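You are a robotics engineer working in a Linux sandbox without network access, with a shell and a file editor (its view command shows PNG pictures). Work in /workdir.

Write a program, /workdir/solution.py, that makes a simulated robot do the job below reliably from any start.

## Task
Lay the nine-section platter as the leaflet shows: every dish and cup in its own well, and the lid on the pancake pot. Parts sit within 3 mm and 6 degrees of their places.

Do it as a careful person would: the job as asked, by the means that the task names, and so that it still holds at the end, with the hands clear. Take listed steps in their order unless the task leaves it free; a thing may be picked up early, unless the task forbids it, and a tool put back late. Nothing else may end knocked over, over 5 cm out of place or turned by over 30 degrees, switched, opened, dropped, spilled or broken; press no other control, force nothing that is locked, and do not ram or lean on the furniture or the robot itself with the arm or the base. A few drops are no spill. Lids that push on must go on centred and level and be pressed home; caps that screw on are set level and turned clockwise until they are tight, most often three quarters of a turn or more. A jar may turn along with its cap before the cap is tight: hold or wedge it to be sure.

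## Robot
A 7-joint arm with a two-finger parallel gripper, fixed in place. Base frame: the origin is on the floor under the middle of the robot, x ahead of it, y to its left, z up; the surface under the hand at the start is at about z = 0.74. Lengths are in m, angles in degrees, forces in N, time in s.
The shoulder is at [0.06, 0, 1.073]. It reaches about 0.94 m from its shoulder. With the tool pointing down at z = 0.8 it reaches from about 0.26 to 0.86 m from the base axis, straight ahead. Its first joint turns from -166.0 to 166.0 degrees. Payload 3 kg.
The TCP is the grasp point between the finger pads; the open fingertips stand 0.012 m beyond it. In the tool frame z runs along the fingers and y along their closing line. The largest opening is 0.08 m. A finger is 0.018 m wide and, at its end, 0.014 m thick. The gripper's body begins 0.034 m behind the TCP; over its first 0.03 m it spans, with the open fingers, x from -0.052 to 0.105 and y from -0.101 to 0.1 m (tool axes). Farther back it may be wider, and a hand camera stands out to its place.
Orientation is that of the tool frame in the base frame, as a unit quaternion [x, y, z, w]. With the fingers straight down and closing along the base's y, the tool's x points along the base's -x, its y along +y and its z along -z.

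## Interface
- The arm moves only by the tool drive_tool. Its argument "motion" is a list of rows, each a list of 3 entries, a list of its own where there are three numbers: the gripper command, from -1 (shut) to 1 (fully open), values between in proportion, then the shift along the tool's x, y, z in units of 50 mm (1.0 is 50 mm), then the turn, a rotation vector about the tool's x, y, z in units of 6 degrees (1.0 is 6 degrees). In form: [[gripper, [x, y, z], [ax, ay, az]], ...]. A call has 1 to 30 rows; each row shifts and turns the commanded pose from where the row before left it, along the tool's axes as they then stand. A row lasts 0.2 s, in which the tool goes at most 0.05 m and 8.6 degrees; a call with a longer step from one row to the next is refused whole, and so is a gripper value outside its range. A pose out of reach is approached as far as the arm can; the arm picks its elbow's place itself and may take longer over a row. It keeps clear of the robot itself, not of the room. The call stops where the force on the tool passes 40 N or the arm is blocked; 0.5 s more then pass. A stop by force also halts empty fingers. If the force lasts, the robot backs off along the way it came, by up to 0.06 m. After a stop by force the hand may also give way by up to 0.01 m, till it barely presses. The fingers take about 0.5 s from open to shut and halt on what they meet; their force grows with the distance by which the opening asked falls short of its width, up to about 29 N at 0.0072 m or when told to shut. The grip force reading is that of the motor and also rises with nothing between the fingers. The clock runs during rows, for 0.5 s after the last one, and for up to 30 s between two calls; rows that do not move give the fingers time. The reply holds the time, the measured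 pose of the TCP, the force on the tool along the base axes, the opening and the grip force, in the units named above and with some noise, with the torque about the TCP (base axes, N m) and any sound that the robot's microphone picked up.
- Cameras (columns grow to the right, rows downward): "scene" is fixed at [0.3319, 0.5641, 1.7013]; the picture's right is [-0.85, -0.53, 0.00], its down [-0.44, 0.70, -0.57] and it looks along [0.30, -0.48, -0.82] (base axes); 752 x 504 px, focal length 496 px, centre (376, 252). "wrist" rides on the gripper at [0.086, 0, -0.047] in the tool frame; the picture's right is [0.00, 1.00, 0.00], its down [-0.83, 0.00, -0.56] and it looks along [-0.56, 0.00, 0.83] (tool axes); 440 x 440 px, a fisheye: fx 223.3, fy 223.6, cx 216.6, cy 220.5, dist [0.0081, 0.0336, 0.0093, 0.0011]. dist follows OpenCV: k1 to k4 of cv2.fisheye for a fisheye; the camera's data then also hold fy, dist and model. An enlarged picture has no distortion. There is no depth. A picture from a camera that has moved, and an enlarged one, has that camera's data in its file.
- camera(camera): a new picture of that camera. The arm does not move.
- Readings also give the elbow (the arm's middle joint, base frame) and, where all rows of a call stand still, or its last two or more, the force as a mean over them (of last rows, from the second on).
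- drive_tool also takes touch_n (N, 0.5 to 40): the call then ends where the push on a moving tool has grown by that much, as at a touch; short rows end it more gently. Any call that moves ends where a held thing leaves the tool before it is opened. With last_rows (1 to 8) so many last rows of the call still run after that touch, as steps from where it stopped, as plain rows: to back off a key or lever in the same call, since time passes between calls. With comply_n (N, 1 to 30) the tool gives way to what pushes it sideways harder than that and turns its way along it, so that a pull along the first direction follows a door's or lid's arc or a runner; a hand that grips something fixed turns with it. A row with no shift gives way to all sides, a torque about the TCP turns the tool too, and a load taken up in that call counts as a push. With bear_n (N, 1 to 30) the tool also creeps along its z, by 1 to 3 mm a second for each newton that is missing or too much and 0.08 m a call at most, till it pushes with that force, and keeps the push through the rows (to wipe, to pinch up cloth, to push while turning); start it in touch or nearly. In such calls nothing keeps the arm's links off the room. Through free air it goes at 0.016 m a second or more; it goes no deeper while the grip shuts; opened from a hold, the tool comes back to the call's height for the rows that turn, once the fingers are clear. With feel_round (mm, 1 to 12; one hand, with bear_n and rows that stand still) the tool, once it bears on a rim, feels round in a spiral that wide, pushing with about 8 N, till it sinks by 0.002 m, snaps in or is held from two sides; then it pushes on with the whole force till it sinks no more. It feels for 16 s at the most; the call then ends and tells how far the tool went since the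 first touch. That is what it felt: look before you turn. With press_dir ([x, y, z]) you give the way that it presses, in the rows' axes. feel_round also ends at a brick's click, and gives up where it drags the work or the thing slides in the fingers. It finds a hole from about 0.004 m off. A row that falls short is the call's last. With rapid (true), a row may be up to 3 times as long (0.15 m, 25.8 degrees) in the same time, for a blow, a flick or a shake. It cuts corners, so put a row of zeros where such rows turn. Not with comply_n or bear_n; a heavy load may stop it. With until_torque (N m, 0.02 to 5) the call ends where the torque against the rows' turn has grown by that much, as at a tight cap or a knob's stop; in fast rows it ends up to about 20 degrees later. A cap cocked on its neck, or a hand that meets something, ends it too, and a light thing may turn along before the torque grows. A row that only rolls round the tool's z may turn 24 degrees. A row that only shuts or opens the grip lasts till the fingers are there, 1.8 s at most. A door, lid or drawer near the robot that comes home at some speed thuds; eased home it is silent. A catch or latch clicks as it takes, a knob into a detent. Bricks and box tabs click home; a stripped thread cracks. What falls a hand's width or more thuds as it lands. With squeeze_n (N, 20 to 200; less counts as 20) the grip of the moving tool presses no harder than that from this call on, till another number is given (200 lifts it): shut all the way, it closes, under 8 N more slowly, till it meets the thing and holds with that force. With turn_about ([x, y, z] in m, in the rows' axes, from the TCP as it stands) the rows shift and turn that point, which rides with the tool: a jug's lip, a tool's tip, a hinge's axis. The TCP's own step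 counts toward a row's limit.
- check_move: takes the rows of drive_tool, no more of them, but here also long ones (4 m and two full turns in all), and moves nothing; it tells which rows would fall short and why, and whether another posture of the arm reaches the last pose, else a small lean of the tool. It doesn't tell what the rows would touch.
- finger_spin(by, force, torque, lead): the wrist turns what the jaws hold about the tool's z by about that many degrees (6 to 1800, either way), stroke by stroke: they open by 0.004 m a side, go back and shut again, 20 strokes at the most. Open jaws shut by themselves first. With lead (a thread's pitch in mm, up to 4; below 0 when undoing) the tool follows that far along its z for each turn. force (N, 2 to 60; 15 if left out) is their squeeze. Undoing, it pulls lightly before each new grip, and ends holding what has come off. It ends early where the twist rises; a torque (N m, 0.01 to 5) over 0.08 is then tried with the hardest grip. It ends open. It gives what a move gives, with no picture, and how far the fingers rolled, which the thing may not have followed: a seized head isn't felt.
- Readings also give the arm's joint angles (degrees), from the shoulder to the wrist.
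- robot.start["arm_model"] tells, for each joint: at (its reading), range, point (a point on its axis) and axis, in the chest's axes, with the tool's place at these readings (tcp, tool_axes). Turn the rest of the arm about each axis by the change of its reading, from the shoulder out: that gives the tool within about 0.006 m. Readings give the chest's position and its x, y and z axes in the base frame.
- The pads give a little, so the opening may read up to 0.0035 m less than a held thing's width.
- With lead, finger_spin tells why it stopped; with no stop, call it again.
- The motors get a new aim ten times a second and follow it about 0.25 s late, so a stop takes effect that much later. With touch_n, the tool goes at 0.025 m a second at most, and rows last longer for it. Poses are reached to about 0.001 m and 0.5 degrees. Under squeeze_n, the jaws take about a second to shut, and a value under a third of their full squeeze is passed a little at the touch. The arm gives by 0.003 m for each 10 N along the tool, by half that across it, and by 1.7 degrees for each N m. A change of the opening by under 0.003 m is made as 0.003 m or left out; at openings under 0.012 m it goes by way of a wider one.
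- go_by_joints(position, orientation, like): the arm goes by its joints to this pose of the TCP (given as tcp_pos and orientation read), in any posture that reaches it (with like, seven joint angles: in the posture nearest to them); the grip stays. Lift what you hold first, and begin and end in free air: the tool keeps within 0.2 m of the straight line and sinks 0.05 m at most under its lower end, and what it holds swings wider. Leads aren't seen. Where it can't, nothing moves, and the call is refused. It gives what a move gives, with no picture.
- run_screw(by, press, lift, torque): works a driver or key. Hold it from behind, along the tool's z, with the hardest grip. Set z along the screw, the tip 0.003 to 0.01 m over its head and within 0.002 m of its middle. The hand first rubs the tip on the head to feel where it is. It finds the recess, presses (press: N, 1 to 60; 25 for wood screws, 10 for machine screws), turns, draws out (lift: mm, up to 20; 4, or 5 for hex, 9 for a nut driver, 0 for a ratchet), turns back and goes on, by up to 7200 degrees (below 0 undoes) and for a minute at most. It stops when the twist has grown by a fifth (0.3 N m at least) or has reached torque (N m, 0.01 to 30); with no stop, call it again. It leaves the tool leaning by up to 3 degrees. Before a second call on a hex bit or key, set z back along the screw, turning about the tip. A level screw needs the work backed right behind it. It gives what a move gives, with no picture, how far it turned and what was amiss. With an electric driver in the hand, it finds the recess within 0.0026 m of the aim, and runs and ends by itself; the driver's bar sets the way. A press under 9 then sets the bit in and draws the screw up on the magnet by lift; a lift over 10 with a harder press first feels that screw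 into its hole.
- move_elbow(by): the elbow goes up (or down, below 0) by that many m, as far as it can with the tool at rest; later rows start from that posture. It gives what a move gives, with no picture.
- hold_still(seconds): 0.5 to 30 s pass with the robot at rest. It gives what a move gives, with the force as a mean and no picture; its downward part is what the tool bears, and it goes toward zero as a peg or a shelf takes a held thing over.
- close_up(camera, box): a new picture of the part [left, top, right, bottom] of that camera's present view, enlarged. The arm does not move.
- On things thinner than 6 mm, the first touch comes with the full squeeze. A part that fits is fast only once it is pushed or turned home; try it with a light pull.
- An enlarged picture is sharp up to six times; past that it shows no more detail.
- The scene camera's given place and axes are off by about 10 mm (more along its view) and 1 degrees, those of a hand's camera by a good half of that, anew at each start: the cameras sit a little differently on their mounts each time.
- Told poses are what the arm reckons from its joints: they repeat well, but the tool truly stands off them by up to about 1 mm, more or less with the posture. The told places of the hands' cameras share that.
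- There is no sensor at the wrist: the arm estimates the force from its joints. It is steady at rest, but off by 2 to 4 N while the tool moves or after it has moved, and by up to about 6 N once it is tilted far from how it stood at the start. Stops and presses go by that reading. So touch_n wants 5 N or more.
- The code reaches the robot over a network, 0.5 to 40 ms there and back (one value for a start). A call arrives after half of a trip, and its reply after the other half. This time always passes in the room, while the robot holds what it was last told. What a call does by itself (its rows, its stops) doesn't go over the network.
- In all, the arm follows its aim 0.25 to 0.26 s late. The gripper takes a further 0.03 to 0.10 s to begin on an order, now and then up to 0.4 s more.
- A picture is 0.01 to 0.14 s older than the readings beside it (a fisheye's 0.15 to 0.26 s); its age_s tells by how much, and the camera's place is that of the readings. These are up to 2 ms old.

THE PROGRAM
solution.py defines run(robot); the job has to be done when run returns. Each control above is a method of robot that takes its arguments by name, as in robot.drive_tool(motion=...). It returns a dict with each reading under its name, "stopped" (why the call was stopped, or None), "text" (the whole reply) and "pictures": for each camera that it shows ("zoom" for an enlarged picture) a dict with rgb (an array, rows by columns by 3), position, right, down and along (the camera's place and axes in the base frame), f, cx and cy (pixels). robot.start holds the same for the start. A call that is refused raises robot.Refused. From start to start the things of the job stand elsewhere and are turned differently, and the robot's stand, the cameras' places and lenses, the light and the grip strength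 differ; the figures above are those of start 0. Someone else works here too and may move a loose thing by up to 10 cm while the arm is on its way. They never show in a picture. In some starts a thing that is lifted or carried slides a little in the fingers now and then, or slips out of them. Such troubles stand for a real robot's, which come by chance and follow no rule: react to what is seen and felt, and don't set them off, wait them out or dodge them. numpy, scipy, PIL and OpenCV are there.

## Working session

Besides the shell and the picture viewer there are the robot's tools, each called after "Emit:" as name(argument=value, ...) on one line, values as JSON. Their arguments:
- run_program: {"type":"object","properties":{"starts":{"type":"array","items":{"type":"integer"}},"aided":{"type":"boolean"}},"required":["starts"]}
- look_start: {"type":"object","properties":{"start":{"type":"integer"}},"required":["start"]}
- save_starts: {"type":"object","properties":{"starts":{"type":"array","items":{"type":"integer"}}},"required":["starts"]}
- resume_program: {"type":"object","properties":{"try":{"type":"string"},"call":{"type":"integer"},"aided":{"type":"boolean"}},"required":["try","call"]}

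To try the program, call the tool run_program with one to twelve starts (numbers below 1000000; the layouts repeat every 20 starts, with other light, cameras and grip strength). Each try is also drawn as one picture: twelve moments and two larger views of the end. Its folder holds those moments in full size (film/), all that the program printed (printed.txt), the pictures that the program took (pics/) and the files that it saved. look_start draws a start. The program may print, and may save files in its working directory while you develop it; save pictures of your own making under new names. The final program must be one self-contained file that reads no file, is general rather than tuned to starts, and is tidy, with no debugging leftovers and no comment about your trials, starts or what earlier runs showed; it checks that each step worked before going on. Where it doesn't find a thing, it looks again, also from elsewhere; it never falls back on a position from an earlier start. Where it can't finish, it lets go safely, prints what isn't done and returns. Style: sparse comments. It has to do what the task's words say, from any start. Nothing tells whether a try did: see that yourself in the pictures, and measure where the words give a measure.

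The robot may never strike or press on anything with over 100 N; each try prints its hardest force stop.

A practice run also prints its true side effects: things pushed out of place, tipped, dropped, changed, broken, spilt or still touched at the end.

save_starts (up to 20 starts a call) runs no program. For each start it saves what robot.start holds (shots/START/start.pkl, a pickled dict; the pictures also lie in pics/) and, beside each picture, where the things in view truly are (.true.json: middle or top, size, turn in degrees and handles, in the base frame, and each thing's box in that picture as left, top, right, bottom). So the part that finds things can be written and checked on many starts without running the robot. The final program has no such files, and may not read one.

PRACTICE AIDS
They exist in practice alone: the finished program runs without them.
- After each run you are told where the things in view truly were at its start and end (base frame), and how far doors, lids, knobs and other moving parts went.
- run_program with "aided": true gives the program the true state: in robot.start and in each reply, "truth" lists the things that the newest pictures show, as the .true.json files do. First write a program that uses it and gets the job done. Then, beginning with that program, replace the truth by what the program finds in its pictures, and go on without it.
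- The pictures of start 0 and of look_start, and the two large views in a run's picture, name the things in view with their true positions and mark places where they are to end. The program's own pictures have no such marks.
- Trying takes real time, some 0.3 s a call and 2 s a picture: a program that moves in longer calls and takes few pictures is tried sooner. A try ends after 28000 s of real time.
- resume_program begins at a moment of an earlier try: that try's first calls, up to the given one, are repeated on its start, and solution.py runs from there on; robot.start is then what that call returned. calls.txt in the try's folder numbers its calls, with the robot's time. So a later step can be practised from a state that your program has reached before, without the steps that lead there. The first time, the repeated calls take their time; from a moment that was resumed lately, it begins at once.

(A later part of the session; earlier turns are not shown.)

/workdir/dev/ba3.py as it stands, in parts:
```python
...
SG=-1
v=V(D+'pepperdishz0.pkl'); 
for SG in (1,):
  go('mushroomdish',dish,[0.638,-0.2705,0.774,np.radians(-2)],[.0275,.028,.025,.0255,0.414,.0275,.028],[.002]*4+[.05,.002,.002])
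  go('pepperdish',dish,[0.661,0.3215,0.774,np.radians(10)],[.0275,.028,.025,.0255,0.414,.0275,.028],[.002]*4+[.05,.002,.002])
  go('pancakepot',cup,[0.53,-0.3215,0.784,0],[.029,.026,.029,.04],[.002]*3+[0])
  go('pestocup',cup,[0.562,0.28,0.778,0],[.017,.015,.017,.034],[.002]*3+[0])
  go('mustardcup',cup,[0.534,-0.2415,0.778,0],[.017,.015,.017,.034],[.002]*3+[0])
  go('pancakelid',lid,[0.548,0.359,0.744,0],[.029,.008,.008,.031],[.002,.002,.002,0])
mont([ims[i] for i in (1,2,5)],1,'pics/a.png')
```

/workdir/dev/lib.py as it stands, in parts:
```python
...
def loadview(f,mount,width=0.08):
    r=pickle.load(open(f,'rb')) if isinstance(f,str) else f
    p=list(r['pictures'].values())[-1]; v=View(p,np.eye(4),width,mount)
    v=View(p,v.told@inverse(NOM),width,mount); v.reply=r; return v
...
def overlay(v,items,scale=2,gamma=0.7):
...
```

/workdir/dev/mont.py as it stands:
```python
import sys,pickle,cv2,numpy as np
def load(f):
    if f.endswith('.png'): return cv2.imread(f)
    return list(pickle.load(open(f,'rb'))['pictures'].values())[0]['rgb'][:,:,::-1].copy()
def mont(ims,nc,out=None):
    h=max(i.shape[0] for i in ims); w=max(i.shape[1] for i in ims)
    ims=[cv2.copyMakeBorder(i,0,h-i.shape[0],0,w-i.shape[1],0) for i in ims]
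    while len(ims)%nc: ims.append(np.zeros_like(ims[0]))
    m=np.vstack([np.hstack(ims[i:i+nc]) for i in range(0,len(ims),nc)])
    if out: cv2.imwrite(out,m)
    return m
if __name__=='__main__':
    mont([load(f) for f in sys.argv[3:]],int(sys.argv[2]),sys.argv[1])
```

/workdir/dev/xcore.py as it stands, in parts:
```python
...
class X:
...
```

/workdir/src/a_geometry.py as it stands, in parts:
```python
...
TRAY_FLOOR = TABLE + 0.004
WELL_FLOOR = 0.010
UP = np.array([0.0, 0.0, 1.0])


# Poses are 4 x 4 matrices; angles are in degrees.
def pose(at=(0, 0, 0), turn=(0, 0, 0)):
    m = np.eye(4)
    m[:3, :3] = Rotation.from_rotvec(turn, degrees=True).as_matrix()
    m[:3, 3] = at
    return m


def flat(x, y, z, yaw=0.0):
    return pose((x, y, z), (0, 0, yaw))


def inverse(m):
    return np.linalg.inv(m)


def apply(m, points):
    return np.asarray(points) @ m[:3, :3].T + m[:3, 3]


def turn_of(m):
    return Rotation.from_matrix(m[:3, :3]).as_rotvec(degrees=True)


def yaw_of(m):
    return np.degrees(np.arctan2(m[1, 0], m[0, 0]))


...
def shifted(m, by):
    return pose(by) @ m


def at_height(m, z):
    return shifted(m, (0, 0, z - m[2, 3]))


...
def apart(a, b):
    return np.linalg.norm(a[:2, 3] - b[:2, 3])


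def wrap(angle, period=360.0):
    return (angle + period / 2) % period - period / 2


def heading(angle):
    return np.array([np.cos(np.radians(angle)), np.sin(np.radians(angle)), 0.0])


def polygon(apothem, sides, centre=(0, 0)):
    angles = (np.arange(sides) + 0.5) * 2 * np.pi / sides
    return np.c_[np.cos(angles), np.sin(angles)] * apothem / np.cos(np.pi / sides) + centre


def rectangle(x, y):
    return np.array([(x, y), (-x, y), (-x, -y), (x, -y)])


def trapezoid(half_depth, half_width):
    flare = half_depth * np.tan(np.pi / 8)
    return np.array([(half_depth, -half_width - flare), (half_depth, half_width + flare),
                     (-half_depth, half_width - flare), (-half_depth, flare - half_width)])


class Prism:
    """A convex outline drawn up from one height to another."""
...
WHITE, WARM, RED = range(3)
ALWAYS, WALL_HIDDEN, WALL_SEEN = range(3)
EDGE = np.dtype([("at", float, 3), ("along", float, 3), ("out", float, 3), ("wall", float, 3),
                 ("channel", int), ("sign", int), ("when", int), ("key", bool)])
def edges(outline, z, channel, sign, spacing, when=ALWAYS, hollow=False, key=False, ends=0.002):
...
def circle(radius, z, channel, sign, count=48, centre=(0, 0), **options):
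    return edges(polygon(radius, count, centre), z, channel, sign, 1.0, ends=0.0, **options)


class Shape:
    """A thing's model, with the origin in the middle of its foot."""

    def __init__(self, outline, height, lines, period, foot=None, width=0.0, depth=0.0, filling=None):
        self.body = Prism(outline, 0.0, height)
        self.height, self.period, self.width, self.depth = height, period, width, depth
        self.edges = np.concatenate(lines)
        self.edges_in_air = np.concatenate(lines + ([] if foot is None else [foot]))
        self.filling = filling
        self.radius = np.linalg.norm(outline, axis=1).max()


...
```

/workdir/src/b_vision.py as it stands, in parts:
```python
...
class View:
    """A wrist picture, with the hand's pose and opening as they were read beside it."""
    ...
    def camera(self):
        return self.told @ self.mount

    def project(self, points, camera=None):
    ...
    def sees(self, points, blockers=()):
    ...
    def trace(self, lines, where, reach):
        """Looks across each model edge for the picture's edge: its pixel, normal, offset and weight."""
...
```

```bash
cd /workdir; cat > dev/t2.py <<'E'
from lib import *
mount,P=pickle.load(open('dev/m0.pkl','rb'))
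D='runs/005_start0/'
ims=[]
for k,sh,dz in [('d',DISH,0.030),('c',CUP,0.030),('l',LID,0.029)]:
    for n in ['2z','4z']:
        v=loadview(D+k+n+'.pkl',mount,sh.width)
        g=pose((0,0,dz))@pose(turn=(180,0,0))@flat(0,0,0,90)
        H=fit([v],sh.edges_in_air,v.tool@g,[.0007,.004,.004,5,1,1],[8,6,4,3,2,2],pivot=pose((0,0,dz)))
        ims.append(overlay(v,[(sh.edges_in_air,H)])[80:560,130:750] if k=='d' else overlay(v,[(sh.edges_in_air,H)],3)[250:730,320:940])
mont(ims,2,'pics/a.png')
E
python3 dev/t2.py
```

```text
(no output)
```

View /workdir/pics/a.png

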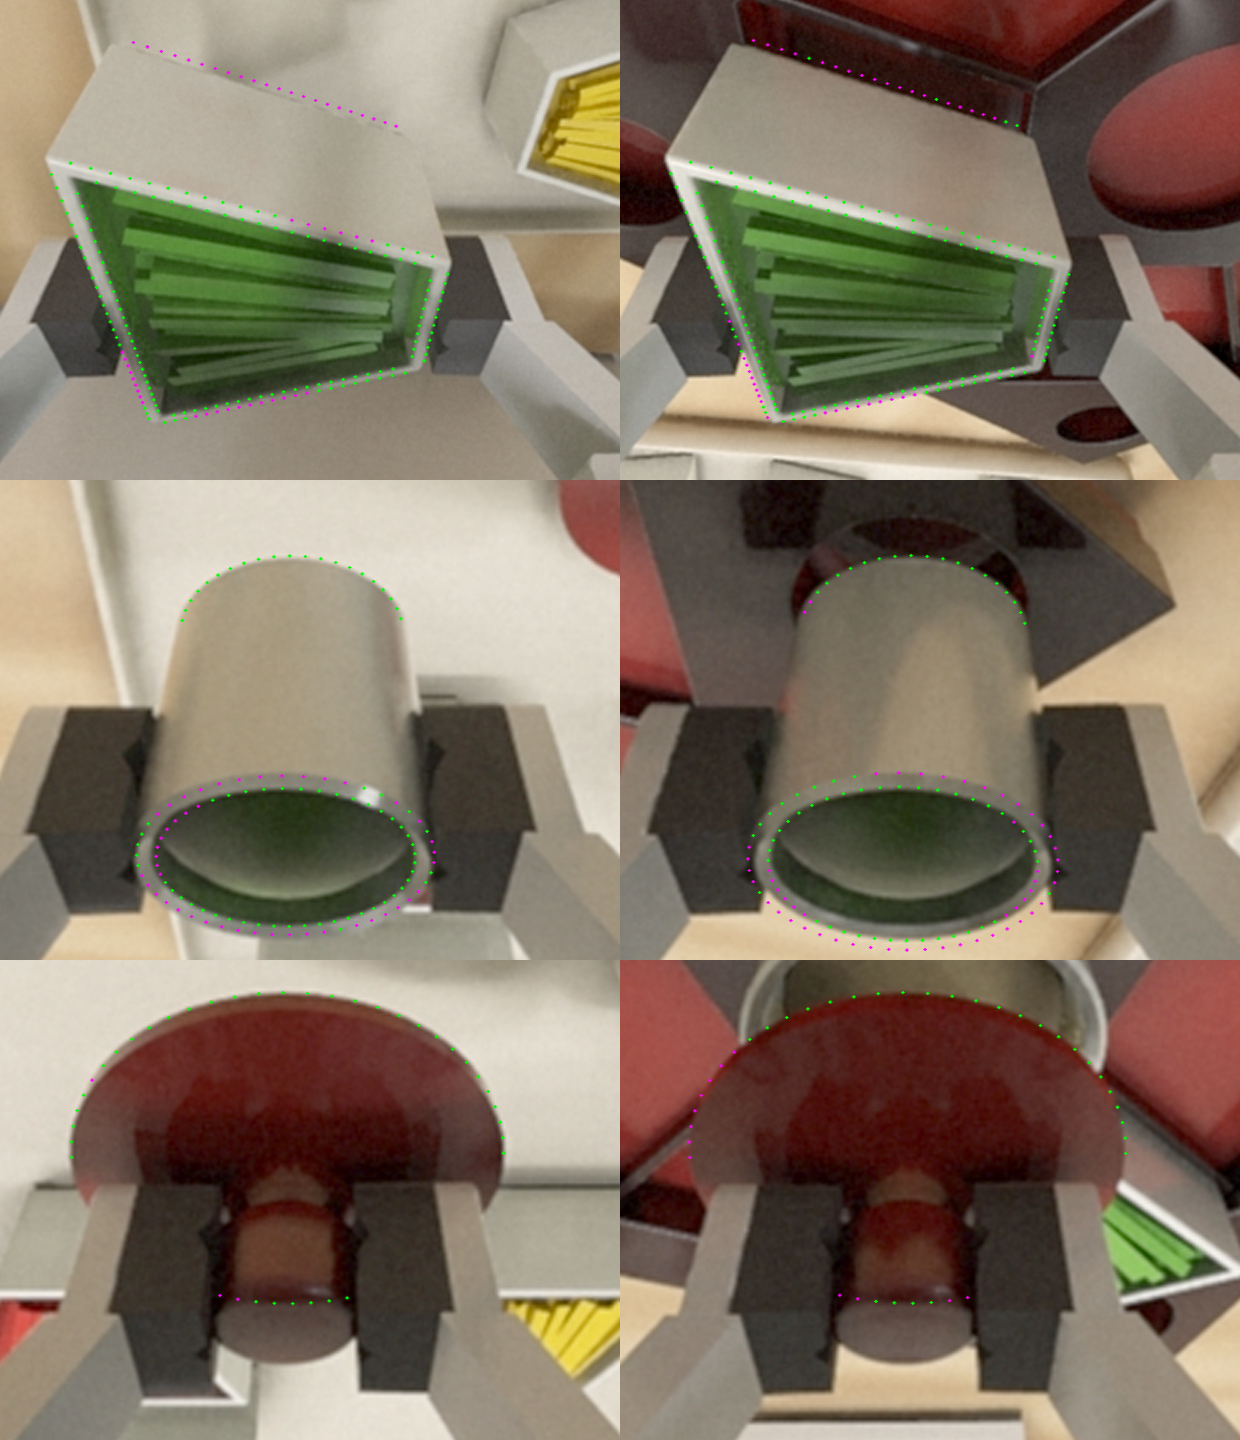

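```bash
cd /workdir; cat > dev/t3.py <<'E'
from lib import *
from scipy.optimize import least_squares
mount,P=pickle.load(open('dev/m0.pkl','rb'))
v=loadview('runs/005_start0/c2z.pkl',mount,0.0331)
def back(px,x):
    s=least_squares(lambda q:v.project(apply(v.tool,[x,q[0],q[1]]))-px,[0,0]); return s.x*1000
for n,px in [('tip inner',(157,158)),('tip outer',(115,159)),('pad top inner',(154,200)),('bend outer',(104,200)),('outer',(0,290)),('R tip inner',(246,158)),('R tip outer',(290,159)),('R bend',(301,201)),('R outer',(385,310))]: print(n,back(px,0.009))
# joint geometry fit for the round things and the dish
def geofit(make,g0,groups):
    # groups: (view, pose guess, sigma6, pivot)
    g=np.array(g0); X=[np.zeros(6) for _ in groups]
    for reach in (6,5,4,3,3,2,2):
        A=[];b=[];W=[]
        for j,(v,G,sig,piv,air) in enumerate(groups):
            wh=lambda x:G@piv@pose(x[:3]*sig[:3],x[3:]*sig[3:])@inverse(piv)
            L=make(g,air); 
            pts=apply(wh(X[j]),L['at']); facing=(L['wall']@wh(X[j])[:3,:3].T*(v.camera[:3,3]-pts)).sum(1)>0
            m=((L['when']==ALWAYS)|((L['when']==WALL_SEEN)==facing))&v.sees(pts)
            pix,n,_,w=v.trace(L[m],wh(X[j]),reach*(1 if v.lens['f']>300 else .6))
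            f=lambda g,x:((v.project(apply(wh(x),make(g,air)['at'][m]))-pix)*n).sum(1)
            r=f(g,X[j]); J=np.zeros((len(r),len(g)+6*len(groups)))
            for k in range(len(g)): J[:,k]=(f(g+1e-6*np.eye(len(g))[k],X[j])-r)/1e-3
            for k in range(6): J[:,len(g)+6*j+k]=(f(g,X[j]+1e-3*np.eye(6)[k])-r)/1e-3
            A.append(J);b.append(r);W.append(w/(1+(r/(reach/3))**2)/5)
        A=np.vstack(A);b=np.concatenate(b);W=np.concatenate(W); x=np.r_[(g-g0)*1000,np.concatenate(X)]
        d=-np.linalg.solve(A.T@(A*W[:,None])+np.eye(len(x)),A.T@(W*b)+x)
        g=g+d[:len(g)]/1000; X=[X[j]+d[len(g)+6*j:len(g)+6*j+6] for j in range(len(groups))]
    print('geometry',g*1000,'med',np.median(np.abs(b)))
    for (v,G,sig,piv,air),x in zip(groups,X): print('   ',x*sig*[1000,1000,1000,1,1,1])
def sides(r,h,ch=WHITE):
    a=np.arccos(r/0.0857); out=[]
    for s in(-1,1):
        z=np.arange(0.003,h-0.003,0.002); p=np.zeros(len(z),EDGE); n=np.array([s*np.sin(a),-np.cos(a),0])
        p['at']=r*n+z[:,None]*UP; p['along']=UP; p['out']=n; p['channel']=ch; p['sign']=0; p['when']=ALWAYS; out.append(p)
    return np.concatenate(out)
def vessel(g,air):
    ri,zi,ro,zo,zf=g
    L=[circle(ri,zi,WHITE,1),circle(ro,zo,WHITE,0,when=WALL_HIDDEN)]
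    if air: L+=[circle(ro,zf,WHITE,0,when=WALL_SEEN),sides(ro,0.034)]
    return np.concatenate(L)
def dish(g,air):
    di,wi,zi,do,wo,zo,zf=g
    def e(o,z,*a,**k):
        L=edges(DISH_OUTSIDE,z,*a,**k); q=(L['at'][:,:2]-0); # keep the point count fixed
        n=L['out'][:,:2]; isl=np.abs(n[:,1])>0.5
        L['at'][:,:2]+=n*np.where(isl,(o[1]-0.02805)*np.cos(np.pi/8),o[0]-0.0275)[:,None]; return L
    L=[e((di,wi),zi,WHITE,1,0.0025,ends=0.006),e((do,wo),zo,WHITE,0,0.0025,when=WALL_HIDDEN)]
    if air: L+=[e((do,wo),zf,WHITE,0,0.0025,when=WALL_SEEN)]
    return np.concatenate(L)
def lid(g,air):
    r,zt,zb,rk,zk=g
    return np.concatenate([circle(r,zt,RED,-1,64,when=WALL_HIDDEN),circle(r,zb,RED,-1,64,when=WALL_SEEN),circle(rk,zk,RED,-1,32,when=WALL_HIDDEN)][:3 if air else 2])
for k,sh,make,g0,stat in [('d',DISH,dish,[.02505,.02545,.030,.0275,.02805,.0297,.001],[('mushroomdish',(.6375,-.2705,-2.36)),('pepperdish',(.6619,.3223,9.58))]),
   ('c',CUP,vessel,[.0149,.0333,.017,.0335,0.0],[('pestocup',(.563,.2805,0)),('mustardcup',(.534,-.241,0))]),
   ('p',POT,vessel,[.0259,.0395,.029,.0395,0.0],[('pancakepot',(.5305,-.3208,0))]),
   ('l',LID,lid,[.029,.0105,.0075,.0085,.0305],[('pancakelid',(.5494,.3592,0))])]:
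    groups=[]
    for n,q in stat:
        for j in range(3):
            v=loadview(f'runs/004_start0/{n}z{j}.pkl',mount); groups.append((v,flat(q[0],q[1],TRAY_FLOOR,q[2]),np.array([.002,.002,.0002,.1,.1,1]),np.eye(4),0))
    v=loadview(f'runs/005_start0/{k}0.pkl',mount,sh.width+.014); v1=loadview(f'runs/005_start0/{k}1.pkl',mount)
    S=fit([v],make(g0,0),flat(*v1.tool[:2,3],TRAY_FLOOR,yaw_of(v1.tool)+90),[.003,.003,.0002,.1,.1,2],[5,4,3,2])
    H=inverse(v1.tool)@S; print(k,'in hand',H[:3,3]*1000)
    for n in('2z','3z','4z','3','4'):
        v=loadview(f'runs/005_start0/{k}{n}.pkl',mount,sh.width); groups.append((v,v.tool@H,np.array([.001,.0004,.0003,.4,.4,1]),pose((0,0,.03)),1))
    geofit(make,np.array(g0),groups)
E
python3 dev/t3.py
```

```text
tip inner [-15.98   9.64]
tip outer [-30.87   9.29]
pad top inner [-14.11  -5.53]
bend outer [-29.44  -5.46]
outer [-46.12 -26.69]
R tip inner [15.83  9.49]
R tip outer [31.42  8.99]
R bend [30.77 -6.03]
R outer [ 42.02 -30.45]
d in hand [ 0.72 -0.34 29.59]
geometry [25.06 25.53 30.93 27.57 28.1  30.49  3.19] med 0.24301398392917323
    [-0.25  0.13 -0.   -0.    0.    0.02]
    [-0.14  0.16  0.09 -0.   -0.03 -0.01]
    [ 0.16 -0.4   0.    0.02 -0.   -0.06]
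    [-0.23 -0.05 -0.15  0.    0.01  0.03]
    [ 0.29  0.16  0.12 -0.   -0.03  0.12]
    [-0.09 -0.47 -0.05  0.01  0.   -0.07]
    [-0.21  0.09  0.06 -0.04 -0.01  0.08]
    [-0.2   0.11  0.08  0.05 -0.05 -0.  ]
    [-0.2   0.08  0.1   0.01 -0.04  0.03]
    [-0.14  0.01  0.03 -0.05 -0.04  0.04]
    [-0.15 -0.05  0.05 -0.09 -0.03  0.05]
c in hand [-0.67  0.11 30.27]
geometry [14.71 34.1  16.96 34.28  2.45] med 0.1888462732356861
    [-0.82 -0.4  -0.02  0.   -0.    0.  ]
    [-0.59 -0.23  0.04  0.   -0.01 -0.  ]
    [-0.31 -0.62 -0.04 -0.   -0.    0.  ]
    [-0.68 -0.32  0.05  0.   -0.   -0.  ]
    [-0.91 -0.03 -0.03 -0.   -0.    0.  ]
    [-0.14 -0.37 -0.   -0.   -0.   -0.  ]
    [ 0.01  0.22  0.07  0.03  0.02 -0.01]
    [0.01 0.15 0.1  0.02 0.02 0.01]
    [ 0.03  0.14  0.09  0.01  0.   -0.  ]
    [ 0.11  0.08  0.04 -0.01  0.01  0.01]
    [ 0.09  0.07  0.05 -0.02  0.    0.01]
p in hand [ 0.87 -0.8  41.05]
geometry [25.69 40.44 28.99 39.45  3.06] med 0.35778047691942666
    [-0.65 -0.11  0.02 -0.   -0.   -0.  ]
    [-0.65 -0.02  0.04 -0.01 -0.02 -0.  ]
    [-0.12 -0.78  0.01 -0.   -0.   -0.  ]
    [-0.56  0.11  0.08  0.13 -0.08 -0.03]
    [-0.58  0.22  0.09  0.18 -0.15  0.02]
    [-0.55  0.21  0.08  0.13 -0.14  0.02]
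    [-0.49  0.17 -0.01  0.09 -0.09  0.03]
    [-0.48  0.14 -0.03  0.07 -0.1   0.03]
l in hand [-0.02  1.04 28.89]
geometry [29.02 11.02  7.57  8.37 31.23] med 0.24451180003586503
    [-0.31  0.14 -0.02 -0.    0.    0.  ]
    [-0.13 -0.16 -0.03  0.    0.    0.  ]
    [ 0.44  0.68  0.07  0.01 -0.   -0.  ]
    [ 1.17  0.12  0.04  0.01 -0.05  0.  ]
    [ 1.15  0.02  0.03  0.01 -0.04 -0.  ]
    [ 1.11  0.07  0.05  0.01 -0.03  0.  ]
    [ 1.19 -0.1  -0.04  0.   -0.04  0.  ]
    [ 1.08 -0.01 -0.02  0.   -0.03  0.  ]
```

```bash
cd /workdir; python3 - <<'E'
s=open('src/a_geometry.py').read()
a=s.index('class Shape:')
s=s[:a]+'''def flanks(radius, low, high):
    """The side contours of a cylinder in the hand, whose camera stands off along its -y."""
    heights = np.arange(low, high, 0.002)
    lines = np.zeros((2, len(heights)), EDGE)
    for line, side in zip(lines, (-1, 1)):
        out = heading(-90 + side * np.degrees(np.arccos(radius / CAMERA_OFFSET)))
        line["at"], line["along"], line["out"] = radius * out + heights[:, None] * UP, UP, out
    return lines.ravel()


def patch(outline, z, scales=(0.25, 0.45, 0.65)):
    points = edges(outline, z, WHITE, 0, 0.006, ends=0.0)["at"]
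    return np.vstack([points * (s, s, 1) for s in scales])


class Shape:
    """A thing's model, with the origin in the middle of its foot."""

    def __init__(self, outline, height, period, standing, held=None, width=0.0, depth=0.0, filling=None):
        self.body = Prism(outline, 0.0, height)
        self.radius = np.linalg.norm(outline, axis=1).max()
        self.height, self.period = height, period
        self.edges = np.concatenate(standing)
        self.held_edges = np.concatenate(held or standing)
        self.width, self.depth, self.filling = width, depth, filling


def dish():
    outside, inside = trapezoid(0.02755, 0.0281), trapezoid(0.02505, 0.0255)
    mouth = edges(inside, 0.0304, WHITE, 1, 0.0025, key=True)
    return Shape(outside, 0.030, 360, [mouth, edges(outside, 0.030, WHITE, -1, 0.0025)],
                 [mouth, edges(outside, 0.030, WHITE, 0, 0.0025, WALL_HIDDEN),
                  edges(outside, 0.0027, WHITE, 0, 0.0025, WALL_SEEN)], 0.055, 0.0145, patch(inside, 0.027))


def vessel(outer, inner, height, level, depth):
    mouth = circle(inner, height - 0.0003, WHITE, 1, key=True)
    return Shape(polygon(outer, 16), height, 0, [mouth, circle(outer, height - 0.0005, WHITE, -1)],
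                 [mouth, circle(outer, height - 0.0005, WHITE, 0, when=WALL_HIDDEN),
                  circle(outer, 0.0022, WHITE, 0, when=WALL_SEEN), flanks(outer, 0.004, height - 0.003)],
                 2 * outer, depth, patch(polygon(inner, 16), level))


def lid():
    brim = [circle(0.029, 0.0105, RED, -1, 64, when=WALL_HIDDEN, key=True),
            circle(0.029, 0.0071, RED, -1, 64, when=WALL_SEEN, key=True)]
    knob = circle(0.0084, 0.0307, RED, -1, 32, when=WALL_HIDDEN)
    return Shape(polygon(0.029, 16), 0.031, 0, brim, brim + [knob], 0.0175, 0.014,
                 patch(polygon(0.029, 16), 0.012, (0.55, 0.7, 0.85)))


def platter():
    seen = dict(when=WALL_HIDDEN, key=True)
    return Shape(rectangle(0.128, 0.128), 0.023, 90, [
        edges(rectangle(0.128, 0.128), 0.0225, WARM, 1, 0.005, ends=0.004, **seen),
        edges(polygon(0.1040, 8), 0.0225, WARM, -1, 0.005, hollow=True, ends=0.005, **seen),
        edges(polygon(0.0457, 8), 0.0167, WARM, 1, 0.005, ends=0.004, **seen),
        circle(0.0303, 0.0167, WARM, -1, 32, hollow=True, **seen),
        *[circle(0.0182, 0.0225, WARM, -1, 24, CUP_RING * heading(a)[:2], hollow=True, **seen)
          for a in (45, 135, 225, 315)]])


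DISH, LID, PLATTER = dish(), lid(), platter()
CUP = vessel(0.0170, 0.0147, 0.034, 0.031, 0.018)
POT = vessel(0.0290, 0.0257, 0.040, 0.032, 0.013)
TRAY = Shape(rectangle(0.155, 0.125), 0.014, 180,
             [edges(rectangle(0.155, 0.125), 0.013, WARM, 1, 0.006, key=True, ends=0.025)])
'''
s=s.replace("WELL_FLOOR = 0.010\n","WELL_FLOOR = 0.010\nDISH_RING, CUP_RING = 0.0747, 0.1402\nCAMERA_OFFSET = 0.086\n")
open('src/a_geometry.py','w').write(s)
E
cat > src/c_arm.py <<'E'


SHOULDER = np.array([0.06, 0.0, 1.073])
FINGERTIP = 0.012
ROW_SHIFT, ROW_TURN = 0.05, 6.0


def down(yaw, at=(0, 0, 0)):
    """The hand pointing down, with its camera looking toward yaw."""
    return flat(*at, yaw) @ pose(turn=(0, 180, 0))


def facing(tool):
    return np.degrees(np.arctan2(-tool[1, 0], -tool[0, 0]))


def twist(tool):
    """About what the last joint reads at this pose."""
    x, y = tool[:2, 3] - SHOULDER[:2]
    return wrap(np.degrees(np.arctan2(y, x)) - facing(tool) + 45) - 45


def strain(tool):
    """How many degrees the last joint is beyond its easy range."""
    return max(0.0, abs(twist(tool) + 45) - 150)


def overreach(tool):
    """How far the wrist is beyond its easy reach from the shoulder."""
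    wrist = tool[:3, 3] - 0.207 * tool[:3, 2] - SHOULDER
    along = wrist @ tool[:3, 2]
    return np.hypot(along, np.linalg.norm(wrist - along * tool[:3, 2]) - 0.088) - 0.703


def hand_points(opening):
    """Points on the fingers, and under the hand's body and camera, in the tool frame."""
    profile = [(0, 0.012), (0.007, 0.012), (0.0145, 0.012), (0, 0.003), (0.0145, 0.003), (0.0145, -0.006),
               (0.02, -0.014), (0.026, -0.022), (0.032, -0.030)]
    fingers = [(x, side * (opening / 2 + y), z) for side in (-1, 1) for x in (-0.01, 0, 0.01) for y, z in profile]
    body = itertools.product(np.linspace(-0.052, 0.033, 5), np.linspace(-0.101, 0.101, 11), [-0.034])
    camera = itertools.product(np.linspace(0.05, 0.105, 4), (-0.03, 0, 0.03), [-0.034])
    return np.array([*fingers, *body, *camera])


class Arm:
    """Drives the tool along straight lines and keeps track of its commanded pose."""

    def __init__(self, robot):
        self.robot = robot
        self.grip = 1.0
        self.mount = np.eye(4)
        self.note(robot.start)
        self.aim = self.tool.copy()

    def note(self, reply):
        self.tool = pose(reply["tcp_pos"], Rotation.from_quat(reply["orientation"]).as_rotvec(degrees=True))
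        self.opening, self.stopped = reply["width"], reply["stopped"]

    def look(self):
        return View(self.robot.camera(camera="wrist")["pictures"]["wrist"], self.tool, self.opening, self.mount)

    def line(self, start, goal, speed, unwind):
        yaws = facing(start), facing(goal)
        turn = wrap(yaws[1] - yaws[0])
        if unwind:
            turn += 360 * round((twist(start) - twist(goal) - turn) / 360)
        leans = [turn_of(inverse(down(yaw)) @ m) for yaw, m in zip(yaws, (start, goal))]
        shift = goal[:3, 3] - start[:3, 3]
        needed = max(np.linalg.norm(shift) / (0.2 * speed), np.hypot(turn, np.linalg.norm(leans[1] - leans[0])) / 7.5)
        if needed < 1:
            paces = np.ones(1)
        else:
            paces = np.r_[0.3, 0.7, np.ones(max(0, int(np.ceil(needed - 2)))), 0.7, 0.3]
        return [down(yaws[0] + t * turn, start[:3, 3] + t * shift) @ pose(turn=leans[0] + t * (leans[1] - leans[0]))
                for t in np.cumsum(paces) / paces.sum()]

    def move(self, *goals, speed=0.2, unwind=False, rest=2, **options):
        """Goes through the goals; False where the move was stopped."""
        path = [self.aim]
        for goal in goals:
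            path += self.line(path[-1], goal, speed, unwind)
        path += [path[-1]] * rest
        for first in range(0, len(path) - 1, 30):
            part = path[first:first + 31]
            steps = [inverse(a) @ b for a, b in zip(part, part[1:])]
            rows = [[self.grip, (s[:3, 3] / ROW_SHIFT).tolist(), (turn_of(s) / ROW_TURN).tolist()] for s in steps]
            self.note(self.robot.drive_tool(motion=rows, **options))
            self.aim = part[-1]
            if self.stopped or self.distance(self.aim) > 0.004:
                self.resume(part)
                return False
        return True

    def distance(self, goal):
        error = inverse(goal) @ self.tool
        return np.linalg.norm(error[:3, 3]) + 0.001 * np.linalg.norm(turn_of(error))

    def resume(self, path):
        steps = [(a, inverse(a) @ b) for a, b in zip(path, path[1:])]
        nearest = min((a @ pose(t * s[:3, 3], t * turn_of(s)) for a, s in steps for t in np.linspace(0, 1, 41)),
                      key=self.distance)
        self.aim = nearest if self.distance(nearest) < 0.003 else self.tool.copy()

    def travel(self, goal, height, speed=0.22):
        """Rises to height, crosses over and comes down to the goal."""
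        goals = [goal]
        if apart(self.aim, goal) > 0.02 or abs(twist(self.aim) - twist(goal)) > 20:
            ends = [at_height(m, height) for m in (self.aim, goal) if m[2, 3] < height - 0.002]
            goals = ends + goals
        return self.move(*goals, speed=speed, unwind=len(goals) > 1 or self.aim[2, 3] >= height - 0.002)

    def jaws(self, opening):
        self.grip = float(np.clip(opening / 0.04 - 1, -1, 1))
        self.note(self.robot.drive_tool(motion=[[self.grip, [0, 0, 0], [0, 0, 0]]] * 2))
E
cat > dev/x3.py <<'E'
import pickle
def run(robot):
    arm=Arm(robot); T={t['name']:t for t in robot.start['truth']}
    def keep(n,r): pickle.dump(r,open(n+'.pkl','wb'))
    def pic(n): keep(n,robot.camera(camera='wrist'))
    def err(tag):
        e=arm.tool@inverse(arm.aim); print(tag,np.round((arm.tool[:3,3]-arm.aim[:3,3])*1000,1),np.round(turn_of(e),2),arm.stopped)
    c=T['lacquer platter']['centre']
    arm.move(down(0,(0.55,0.03,1.02))); err('o'); pic('o')
    for i,(psi,z) in enumerate([(0,0.95),(-80,0.90),(90,0.95),(170,0.90)]):
        arm.travel(down(psi,(c[0],c[1],z)),0.9); err(f'p{i}'); pic(f'p{i}')
    arm.travel(down(90,(0.60,c[1]+0.33,0.97)),0.9); err('l'); pic('l')
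    arm.travel(down(-90,(0.60,c[1]-0.33,0.97)),0.9); err('r'); pic('r')
    arm.travel(down(0,(0.60,c[1]-0.13,0.9)),0.9); err('f')
    r=robot.close_up(camera='wrist',box=[120,220,320,400]); keep('leaf',r)
    if abs(c[0]-0.553)<0.001:
        b=arm.aim.copy()
        for d in [(3,0,0),(3,0,0),(3,0,0),(-3,0,0),(-3,0,0),(0,5,0),(0,5,0),(0,-5,0),(0,-5,0),(0,0,-5),(0,0,-50),(0,0,-50),(10,10,0),(-10,-10,0),(0,0,0),(0,0,0)]:
            arm.move(shifted(arm.aim,np.array(d)*1e-4)); print(d,np.round((arm.tool[:3,3]-b[:3,3])*1000,1),end=' '); err('')
E
cat src/[a-c]_*.py dev/x3.py > solution.py
```

```text
(no output)
```

Emit:
run_program(starts=[1,3,4], aided=true)

```text
start 1: the program ran to its end; ended at 48 s after 32 calls; force stops 0; side effects: none; picture: runs/006_start1/film.png
truly, at the start (base frame, m): lacquer platter middle [0.553, 0.072, 0.751], turned 63.0 degrees; carrot dish middle [0.636, -0.327, 0.759], turned -96.0 degrees; cucumber dish middle [0.761, 0.451, 0.759], turned -92.0 degrees; beef dish middle [0.728, -0.336, 0.759], turned -96.0 degrees; egg yolk dish middle [0.669, 0.454, 0.759], turned 88.0 degrees; cabbage dish middle [0.739, -0.226, 0.759], turned 84.0 degrees; shrimp dish middle [0.758, 0.341, 0.759], turned 88.0 degrees; mushroom dish middle [0.647, -0.217, 0.759], turned -96.0 degrees; pepper dish middle [0.666, 0.344, 0.759], turned -92.0 degrees; mustard cup middle [0.545, -0.182, 0.761], turned -6.0 degrees; chilli paste cup middle [0.565, 0.482, 0.761], turned -2.0 degrees; pesto cup middle [0.56, 0.322, 0.761], turned -2.0 degrees; bean paste cup middle [0.529, -0.341, 0.761], turned -6.0 degrees; pancake pot middle [0.537, -0.262, 0.764], turned -6.0 degrees; pancake pot lid middle [0.562, 0.402, 0.759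], turned -2.0 degrees; cream topping tray middle [0.657, 0.399, 0.747], turned -92.0 degrees
truly, at the end (base frame, m): lacquer platter middle [0.553, 0.072, 0.751], turned 63.0 degrees; carrot dish middle [0.636, -0.327, 0.759], turned -96.0 degrees; cucumber dish middle [0.761, 0.451, 0.759], turned -92.0 degrees; beef dish middle [0.728, -0.336, 0.759], turned -96.0 degrees; egg yolk dish middle [0.669, 0.454, 0.759], turned 88.0 degrees; cabbage dish middle [0.739, -0.226, 0.759], turned 84.0 degrees; shrimp dish middle [0.758, 0.341, 0.759], turned 88.0 degrees; mushroom dish middle [0.647, -0.217, 0.759], turned -96.0 degrees; pepper dish middle [0.666, 0.344, 0.759], turned -92.0 degrees; mustard cup middle [0.545, -0.182, 0.761], turned -6.0 degrees; pesto cup middle [0.56, 0.322, 0.761], turned -2.0 degrees; bean paste cup middle [0.529, -0.341, 0.761], turned -6.0 degrees; pancake pot middle [0.537, -0.262, 0.764], turned -6.0 degrees; grey topping tray middle [0.632, -0.271, 0.747], turned -96.0 degrees; platter leaflet middle [0.923, -0.043, 0.873], turned -90.0 degrees
o [ 0.2 -0.2  0.3] [0. 0. 0.] None
p0 [-0.1  0.   0.3] [0. 0. 0.] None
p1 [ 0.4 -0.1  0.3] [-0.18  0.15  0.23] None
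p2 [ 0.2 -0.3  1.2] [0.08 0.08 0.16] None
p3 [ 0.  -0.3  1.2] [-0.1   0.12 -0.33] None
l [-0.3  0.1  1.9] [-0.08 -0.24  0.  ] None
r [-0.5  0.3  1.3] [-0.08  0.24 -0.  ] None
f [-0.3  0.6  1.9] [ 0.   -0.11  0.11] None
(3, 0, 0) [-0.3  0.6  1.9]  [-0.6  0.6  1.9] [ 0.   -0.11 -0.  ] None
(3, 0, 0) [ 0.5 -0.4  2.4]  [-0.1 -0.4  2.4] [ 0.   -0.11 -0.  ] None
(3, 0, 0) [1.3 0.3 2.1]  [0.4 0.3 2.1] [ 0.   -0.11 -0.  ] None
(-3, 0, 0) [1.3 0.3 2.1]  [0.7 0.3 2.1] [ 0.   -0.11 -0.  ] None
(-3, 0, 0) [ 0.6 -0.4  2. ]  [ 0.3 -0.4  2. ] [ 0.   -0.11 -0.  ] None
(0, 5, 0) [-0.1  0.6  2. ]  [-0.4  0.1  2. ] [ 0.   -0.11 -0.  ] None
(0, 5, 0) [0.6 1.  2. ]  [ 0.3 -0.   2. ] [ 0.   -0.11 -0.  ] None
(0, -5, 0) [0.6 1.  2.1]  [0.3 0.5 2.1] [ 0.   -0.11 -0.  ] None
(0, -5, 0) [0.  0.5 2.2]  [-0.3  0.5  2.2] [ 0.   -0.11 -0.  ] None
(0, 0, -5) [0.3 0.2 1.8]  [0.  0.2 2.3] [ 0.   -0.11 -0.  ] None
(0, 0, -50) [ 0.5  0.2 -3. ]  [0.2 0.2 2.5] [ 0.   -0.11 -0.  ] None
(0, 0, -50) [ 0.5  0.2 -9. ]  [0.2 0.2 1.5] [ 0.  0. -0.] None
(10, 10, 0) [ 1.   1.1 -8.7]  [-0.3  0.1  1.8] [ 0.   -0.11 -0.  ] None
(-10, -10, 0) [ 0.2  0.2 -8.5]  [-0.1  0.2  2. ] [ 0.   -0.11 -0.  ] None
(0, 0, 0) [ 0.2  0.3 -8.6]  [-0.1  0.3  1.9] [ 0.   -0.11 -0.  ] None
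(0, 0, 0) [ 0.2  0.3 -8.5]  [-0.1  0.3  2. ] [ 0.   -0.11 -0.  ] None

start 3: the program ran to its end; ended at 32 s after 16 calls; force stops 0; side effects: none; picture: runs/006_start3/film.png
truly, at the start (base frame, m): lacquer platter middle [0.592, 0.164, 0.751], turned -58.0 degrees; carrot dish middle [0.653, -0.231, 0.759], turned -90.0 degrees; cucumber dish middle [0.738, 0.576, 0.759], turned -88.0 degrees; beef dish middle [0.745, -0.231, 0.759], turned -90.0 degrees; egg yolk dish middle [0.646, 0.573, 0.759], turned 92.0 degrees; cabbage dish middle [0.745, -0.121, 0.759], turned 90.0 degrees; shrimp dish middle [0.741, 0.466, 0.759], turned 92.0 degrees; mushroom dish middle [0.653, -0.121, 0.759], turned -90.0 degrees; pepper dish middle [0.649, 0.463, 0.759], turned -88.0 degrees; mustard cup middle [0.548, -0.096, 0.761], turned 0.0 degrees; chilli paste cup middle [0.54, 0.595, 0.761], turned 2.0 degrees; pesto cup middle [0.545, 0.435, 0.761], turned 2.0 degrees; bean paste cup middle [0.548, -0.256, 0.761], turned 0.0 degrees; pancake pot middle [0.548, -0.176, 0.764], turned 0.0 degrees; pancake pot lid middle [0.542, 0.515, 0.759], turned 2.0 degrees; grey topping tray middle [0.643, -0.176, 0.747], turned -90.0 degrees
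truly, at the end (base frame, m): lacquer platter middle [0.592, 0.164, 0.751], turned -58.0 degrees; carrot dish middle [0.653, -0.231, 0.759], turned -90.0 degrees; cucumber dish middle [0.738, 0.576, 0.759], turned -88.0 degrees; beef dish middle [0.745, -0.231, 0.759], turned -90.0 degrees; egg yolk dish middle [0.646, 0.573, 0.759], turned 92.0 degrees; cabbage dish middle [0.745, -0.121, 0.759], turned 90.0 degrees; shrimp dish middle [0.741, 0.466, 0.759], turned 92.0 degrees; mushroom dish middle [0.653, -0.121, 0.759], turned -90.0 degrees; pepper dish middle [0.649, 0.463, 0.759], turned -88.0 degrees; mustard cup middle [0.548, -0.096, 0.761], turned 0.0 degrees; chilli paste cup middle [0.54, 0.595, 0.761], turned 2.0 degrees; pesto cup middle [0.545, 0.435, 0.761], turned 2.0 degrees; bean paste cup middle [0.548, -0.256, 0.761], turned 0.0 degrees; pancake pot middle [0.548, -0.176, 0.764], turned 0.0 degrees; pancake pot lid middle [0.542, 0.515, 0.759], turned 2.0 degrees; grey topping tray middle [0.643, -0.176, 0.747], turned -90.0 degrees
o [-0.4  0.6 -0.6] [0. 0. 0.] None
p0 [-0.2  0.2 -0.7] [0. 0. 0.] None
p1 [-0.2 -0.1 -0.2] [ 0.16  0.01 -0.02] None
p2 [-0.3  0.   0.7] [-0.08 -0.24 -0.32] None
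p3 [-0.8  0.2  0.4] [0.01 0.11 0.13] None
l [-0.7  0.2  1.2] [-0.16 -0.32  0.16] None
r [-0.4  0.4  1.4] [ 0.08 -0.24  0.32] None
f [0.4 0.3 1.5] [ 0.23  0.   -0.  ] None

start 4: the program ran to its end; ended at 32 s after 16 calls; force stops 0; side effects: none; picture: runs/006_start4/film.png
truly, at the start (base frame, m): lacquer platter middle [0.617, -0.144, 0.751], turned -28.0 degrees; carrot dish middle [0.653, -0.531, 0.759], turned -90.0 degrees; cucumber dish middle [0.749, 0.289, 0.759], turned -83.0 degrees; beef dish middle [0.745, -0.531, 0.759], turned -90.0 degrees; egg yolk dish middle [0.658, 0.277, 0.759], turned 97.0 degrees; cabbage dish middle [0.745, -0.421, 0.759], turned 90.0 degrees; shrimp dish middle [0.763, 0.18, 0.759], turned 97.0 degrees; mushroom dish middle [0.653, -0.421, 0.759], turned -90.0 degrees; pepper dish middle [0.672, 0.168, 0.759], turned -83.0 degrees; mustard cup middle [0.548, -0.396, 0.761], turned 0.0 degrees; chilli paste cup middle [0.551, 0.288, 0.761], turned 7.0 degrees; pesto cup middle [0.571, 0.13, 0.761], turned 7.0 degrees; bean paste cup middle [0.548, -0.556, 0.761], turned 0.0 degrees; pancake pot middle [0.548, -0.476, 0.764], turned 0.0 degrees; pancake pot lid middle [0.561, 0.209, 0.759], turned 7.0 degrees
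truly, at the end (base frame, m): lacquer platter middle [0.617, -0.144, 0.751], turned -28.0 degrees; carrot dish middle [0.653, -0.531, 0.759], turned -90.0 degrees; cucumber dish middle [0.749, 0.289, 0.759], turned -83.0 degrees; beef dish middle [0.745, -0.531, 0.759], turned -90.0 degrees; egg yolk dish middle [0.658, 0.277, 0.759], turned 97.0 degrees; cabbage dish middle [0.745, -0.421, 0.759], turned 90.0 degrees; shrimp dish middle [0.763, 0.18, 0.759], turned 97.0 degrees; mushroom dish middle [0.653, -0.421, 0.759], turned -90.0 degrees; pepper dish middle [0.672, 0.168, 0.759], turned -83.0 degrees; mustard cup middle [0.548, -0.396, 0.761], turned 0.0 degrees; chilli paste cup middle [0.551, 0.288, 0.761], turned 7.0 degrees; pesto cup middle [0.571, 0.13, 0.761], turned 7.0 degrees; bean paste cup middle [0.548, -0.556, 0.761], turned 0.0 degrees; pancake pot middle [0.548, -0.476, 0.764], turned 0.0 degrees; pancake pot lid middle [0.561, 0.209, 0.759], turned 7.0 degrees; grey topping tray middle [0.643, -0.476, 0.747], turned -90.0 degrees
o [ 0.3 -0.4 -0.2] [-0.11 -0.    0.23] None
p0 [ 0.1 -0.8 -0.3] [-0.11  0.11 -0.23] None
p1 [-0.1 -0.4  0.2] [ 0.16  0.01 -0.18] None
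p2 [-0.2 -0.5  0.7] [ 0.    0.16 -0.32] None
p3 [-0.2 -0.8  1. ] [-0.09  0.24 -0.21] None
l [ 0.8 -0.5  1.3] [-0.08  0.24 -0.16] None
r [-0.4 -0.5  1.2] [ 0.24  0.08 -0.08] None
f [-0.1 -0.6  1.6] [-0.11  0.11 -0.34] None
```

```bash
cd /workdir; ls runs; cat runs/006_start1/printed.txt
```

```text
002_start1
003_start1
004_start0
005_start0
006_start1
006_start3
006_start4
o [ 0.2 -0.2  0.3] [0. 0. 0.] None
p0 [-0.1  0.   0.3] [0. 0. 0.] None
p1 [ 0.4 -0.1  0.3] [-0.18  0.15  0.23] None
p2 [ 0.2 -0.3  1.2] [0.08 0.08 0.16] None
p3 [ 0.  -0.3  1.2] [-0.1   0.12 -0.33] None
l [-0.3  0.1  1.9] [-0.08 -0.24  0.  ] None
r [-0.5  0.3  1.3] [-0.08  0.24 -0.  ] None
f [-0.3  0.6  1.9] [ 0.   -0.11  0.11] None
(3, 0, 0) [-0.3  0.6  1.9]  [-0.6  0.6  1.9] [ 0.   -0.11 -0.  ] None
(3, 0, 0) [ 0.5 -0.4  2.4]  [-0.1 -0.4  2.4] [ 0.   -0.11 -0.  ] None
(3, 0, 0) [1.3 0.3 2.1]  [0.4 0.3 2.1] [ 0.   -0.11 -0.  ] None
(-3, 0, 0) [1.3 0.3 2.1]  [0.7 0.3 2.1] [ 0.   -0.11 -0.  ] None
(-3, 0, 0) [ 0.6 -0.4  2. ]  [ 0.3 -0.4  2. ] [ 0.   -0.11 -0.  ] None
(0, 5, 0) [-0.1  0.6  2. ]  [-0.4  0.1  2. ] [ 0.   -0.11 -0.  ] None
(0, 5, 0) [0.6 1.  2. ]  [ 0.3 -0.   2. ] [ 0.   -0.11 -0.  ] None
(0, -5, 0) [0.6 1.  2.1]  [0.3 0.5 2.1] [ 0.   -0.11 -0.  ] None
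(0, -5, 0) [0.  0.5 2.2]  [-0.3  0.5  2.2] [ 0.   -0.11 -0.  ] None
(0, 0, -5) [0.3 0.2 1.8]  [0.  0.2 2.3] [ 0.   -0.11 -0.  ] None
(0, 0, -50) [ 0.5  0.2 -3. ]  [0.2 0.2 2.5] [ 0.   -0.11 -0.  ] None
(0, 0, -50) [ 0.5  0.2 -9. ]  [0.2 0.2 1.5] [ 0.  0. -0.] None
(10, 10, 0) [ 1.   1.1 -8.7]  [-0.3  0.1  1.8] [ 0.   -0.11 -0.  ] None
(-10, -10, 0) [ 0.2  0.2 -8.5]  [-0.1  0.2  2. ] [ 0.   -0.11 -0.  ] None
(0, 0, 0) [ 0.2  0.3 -8.6]  [-0.1  0.3  1.9] [ 0.   -0.11 -0.  ] None
(0, 0, 0) [ 0.2  0.3 -8.5]  [-0.1  0.3  2. ] [ 0.   -0.11 -0.  ] None
```

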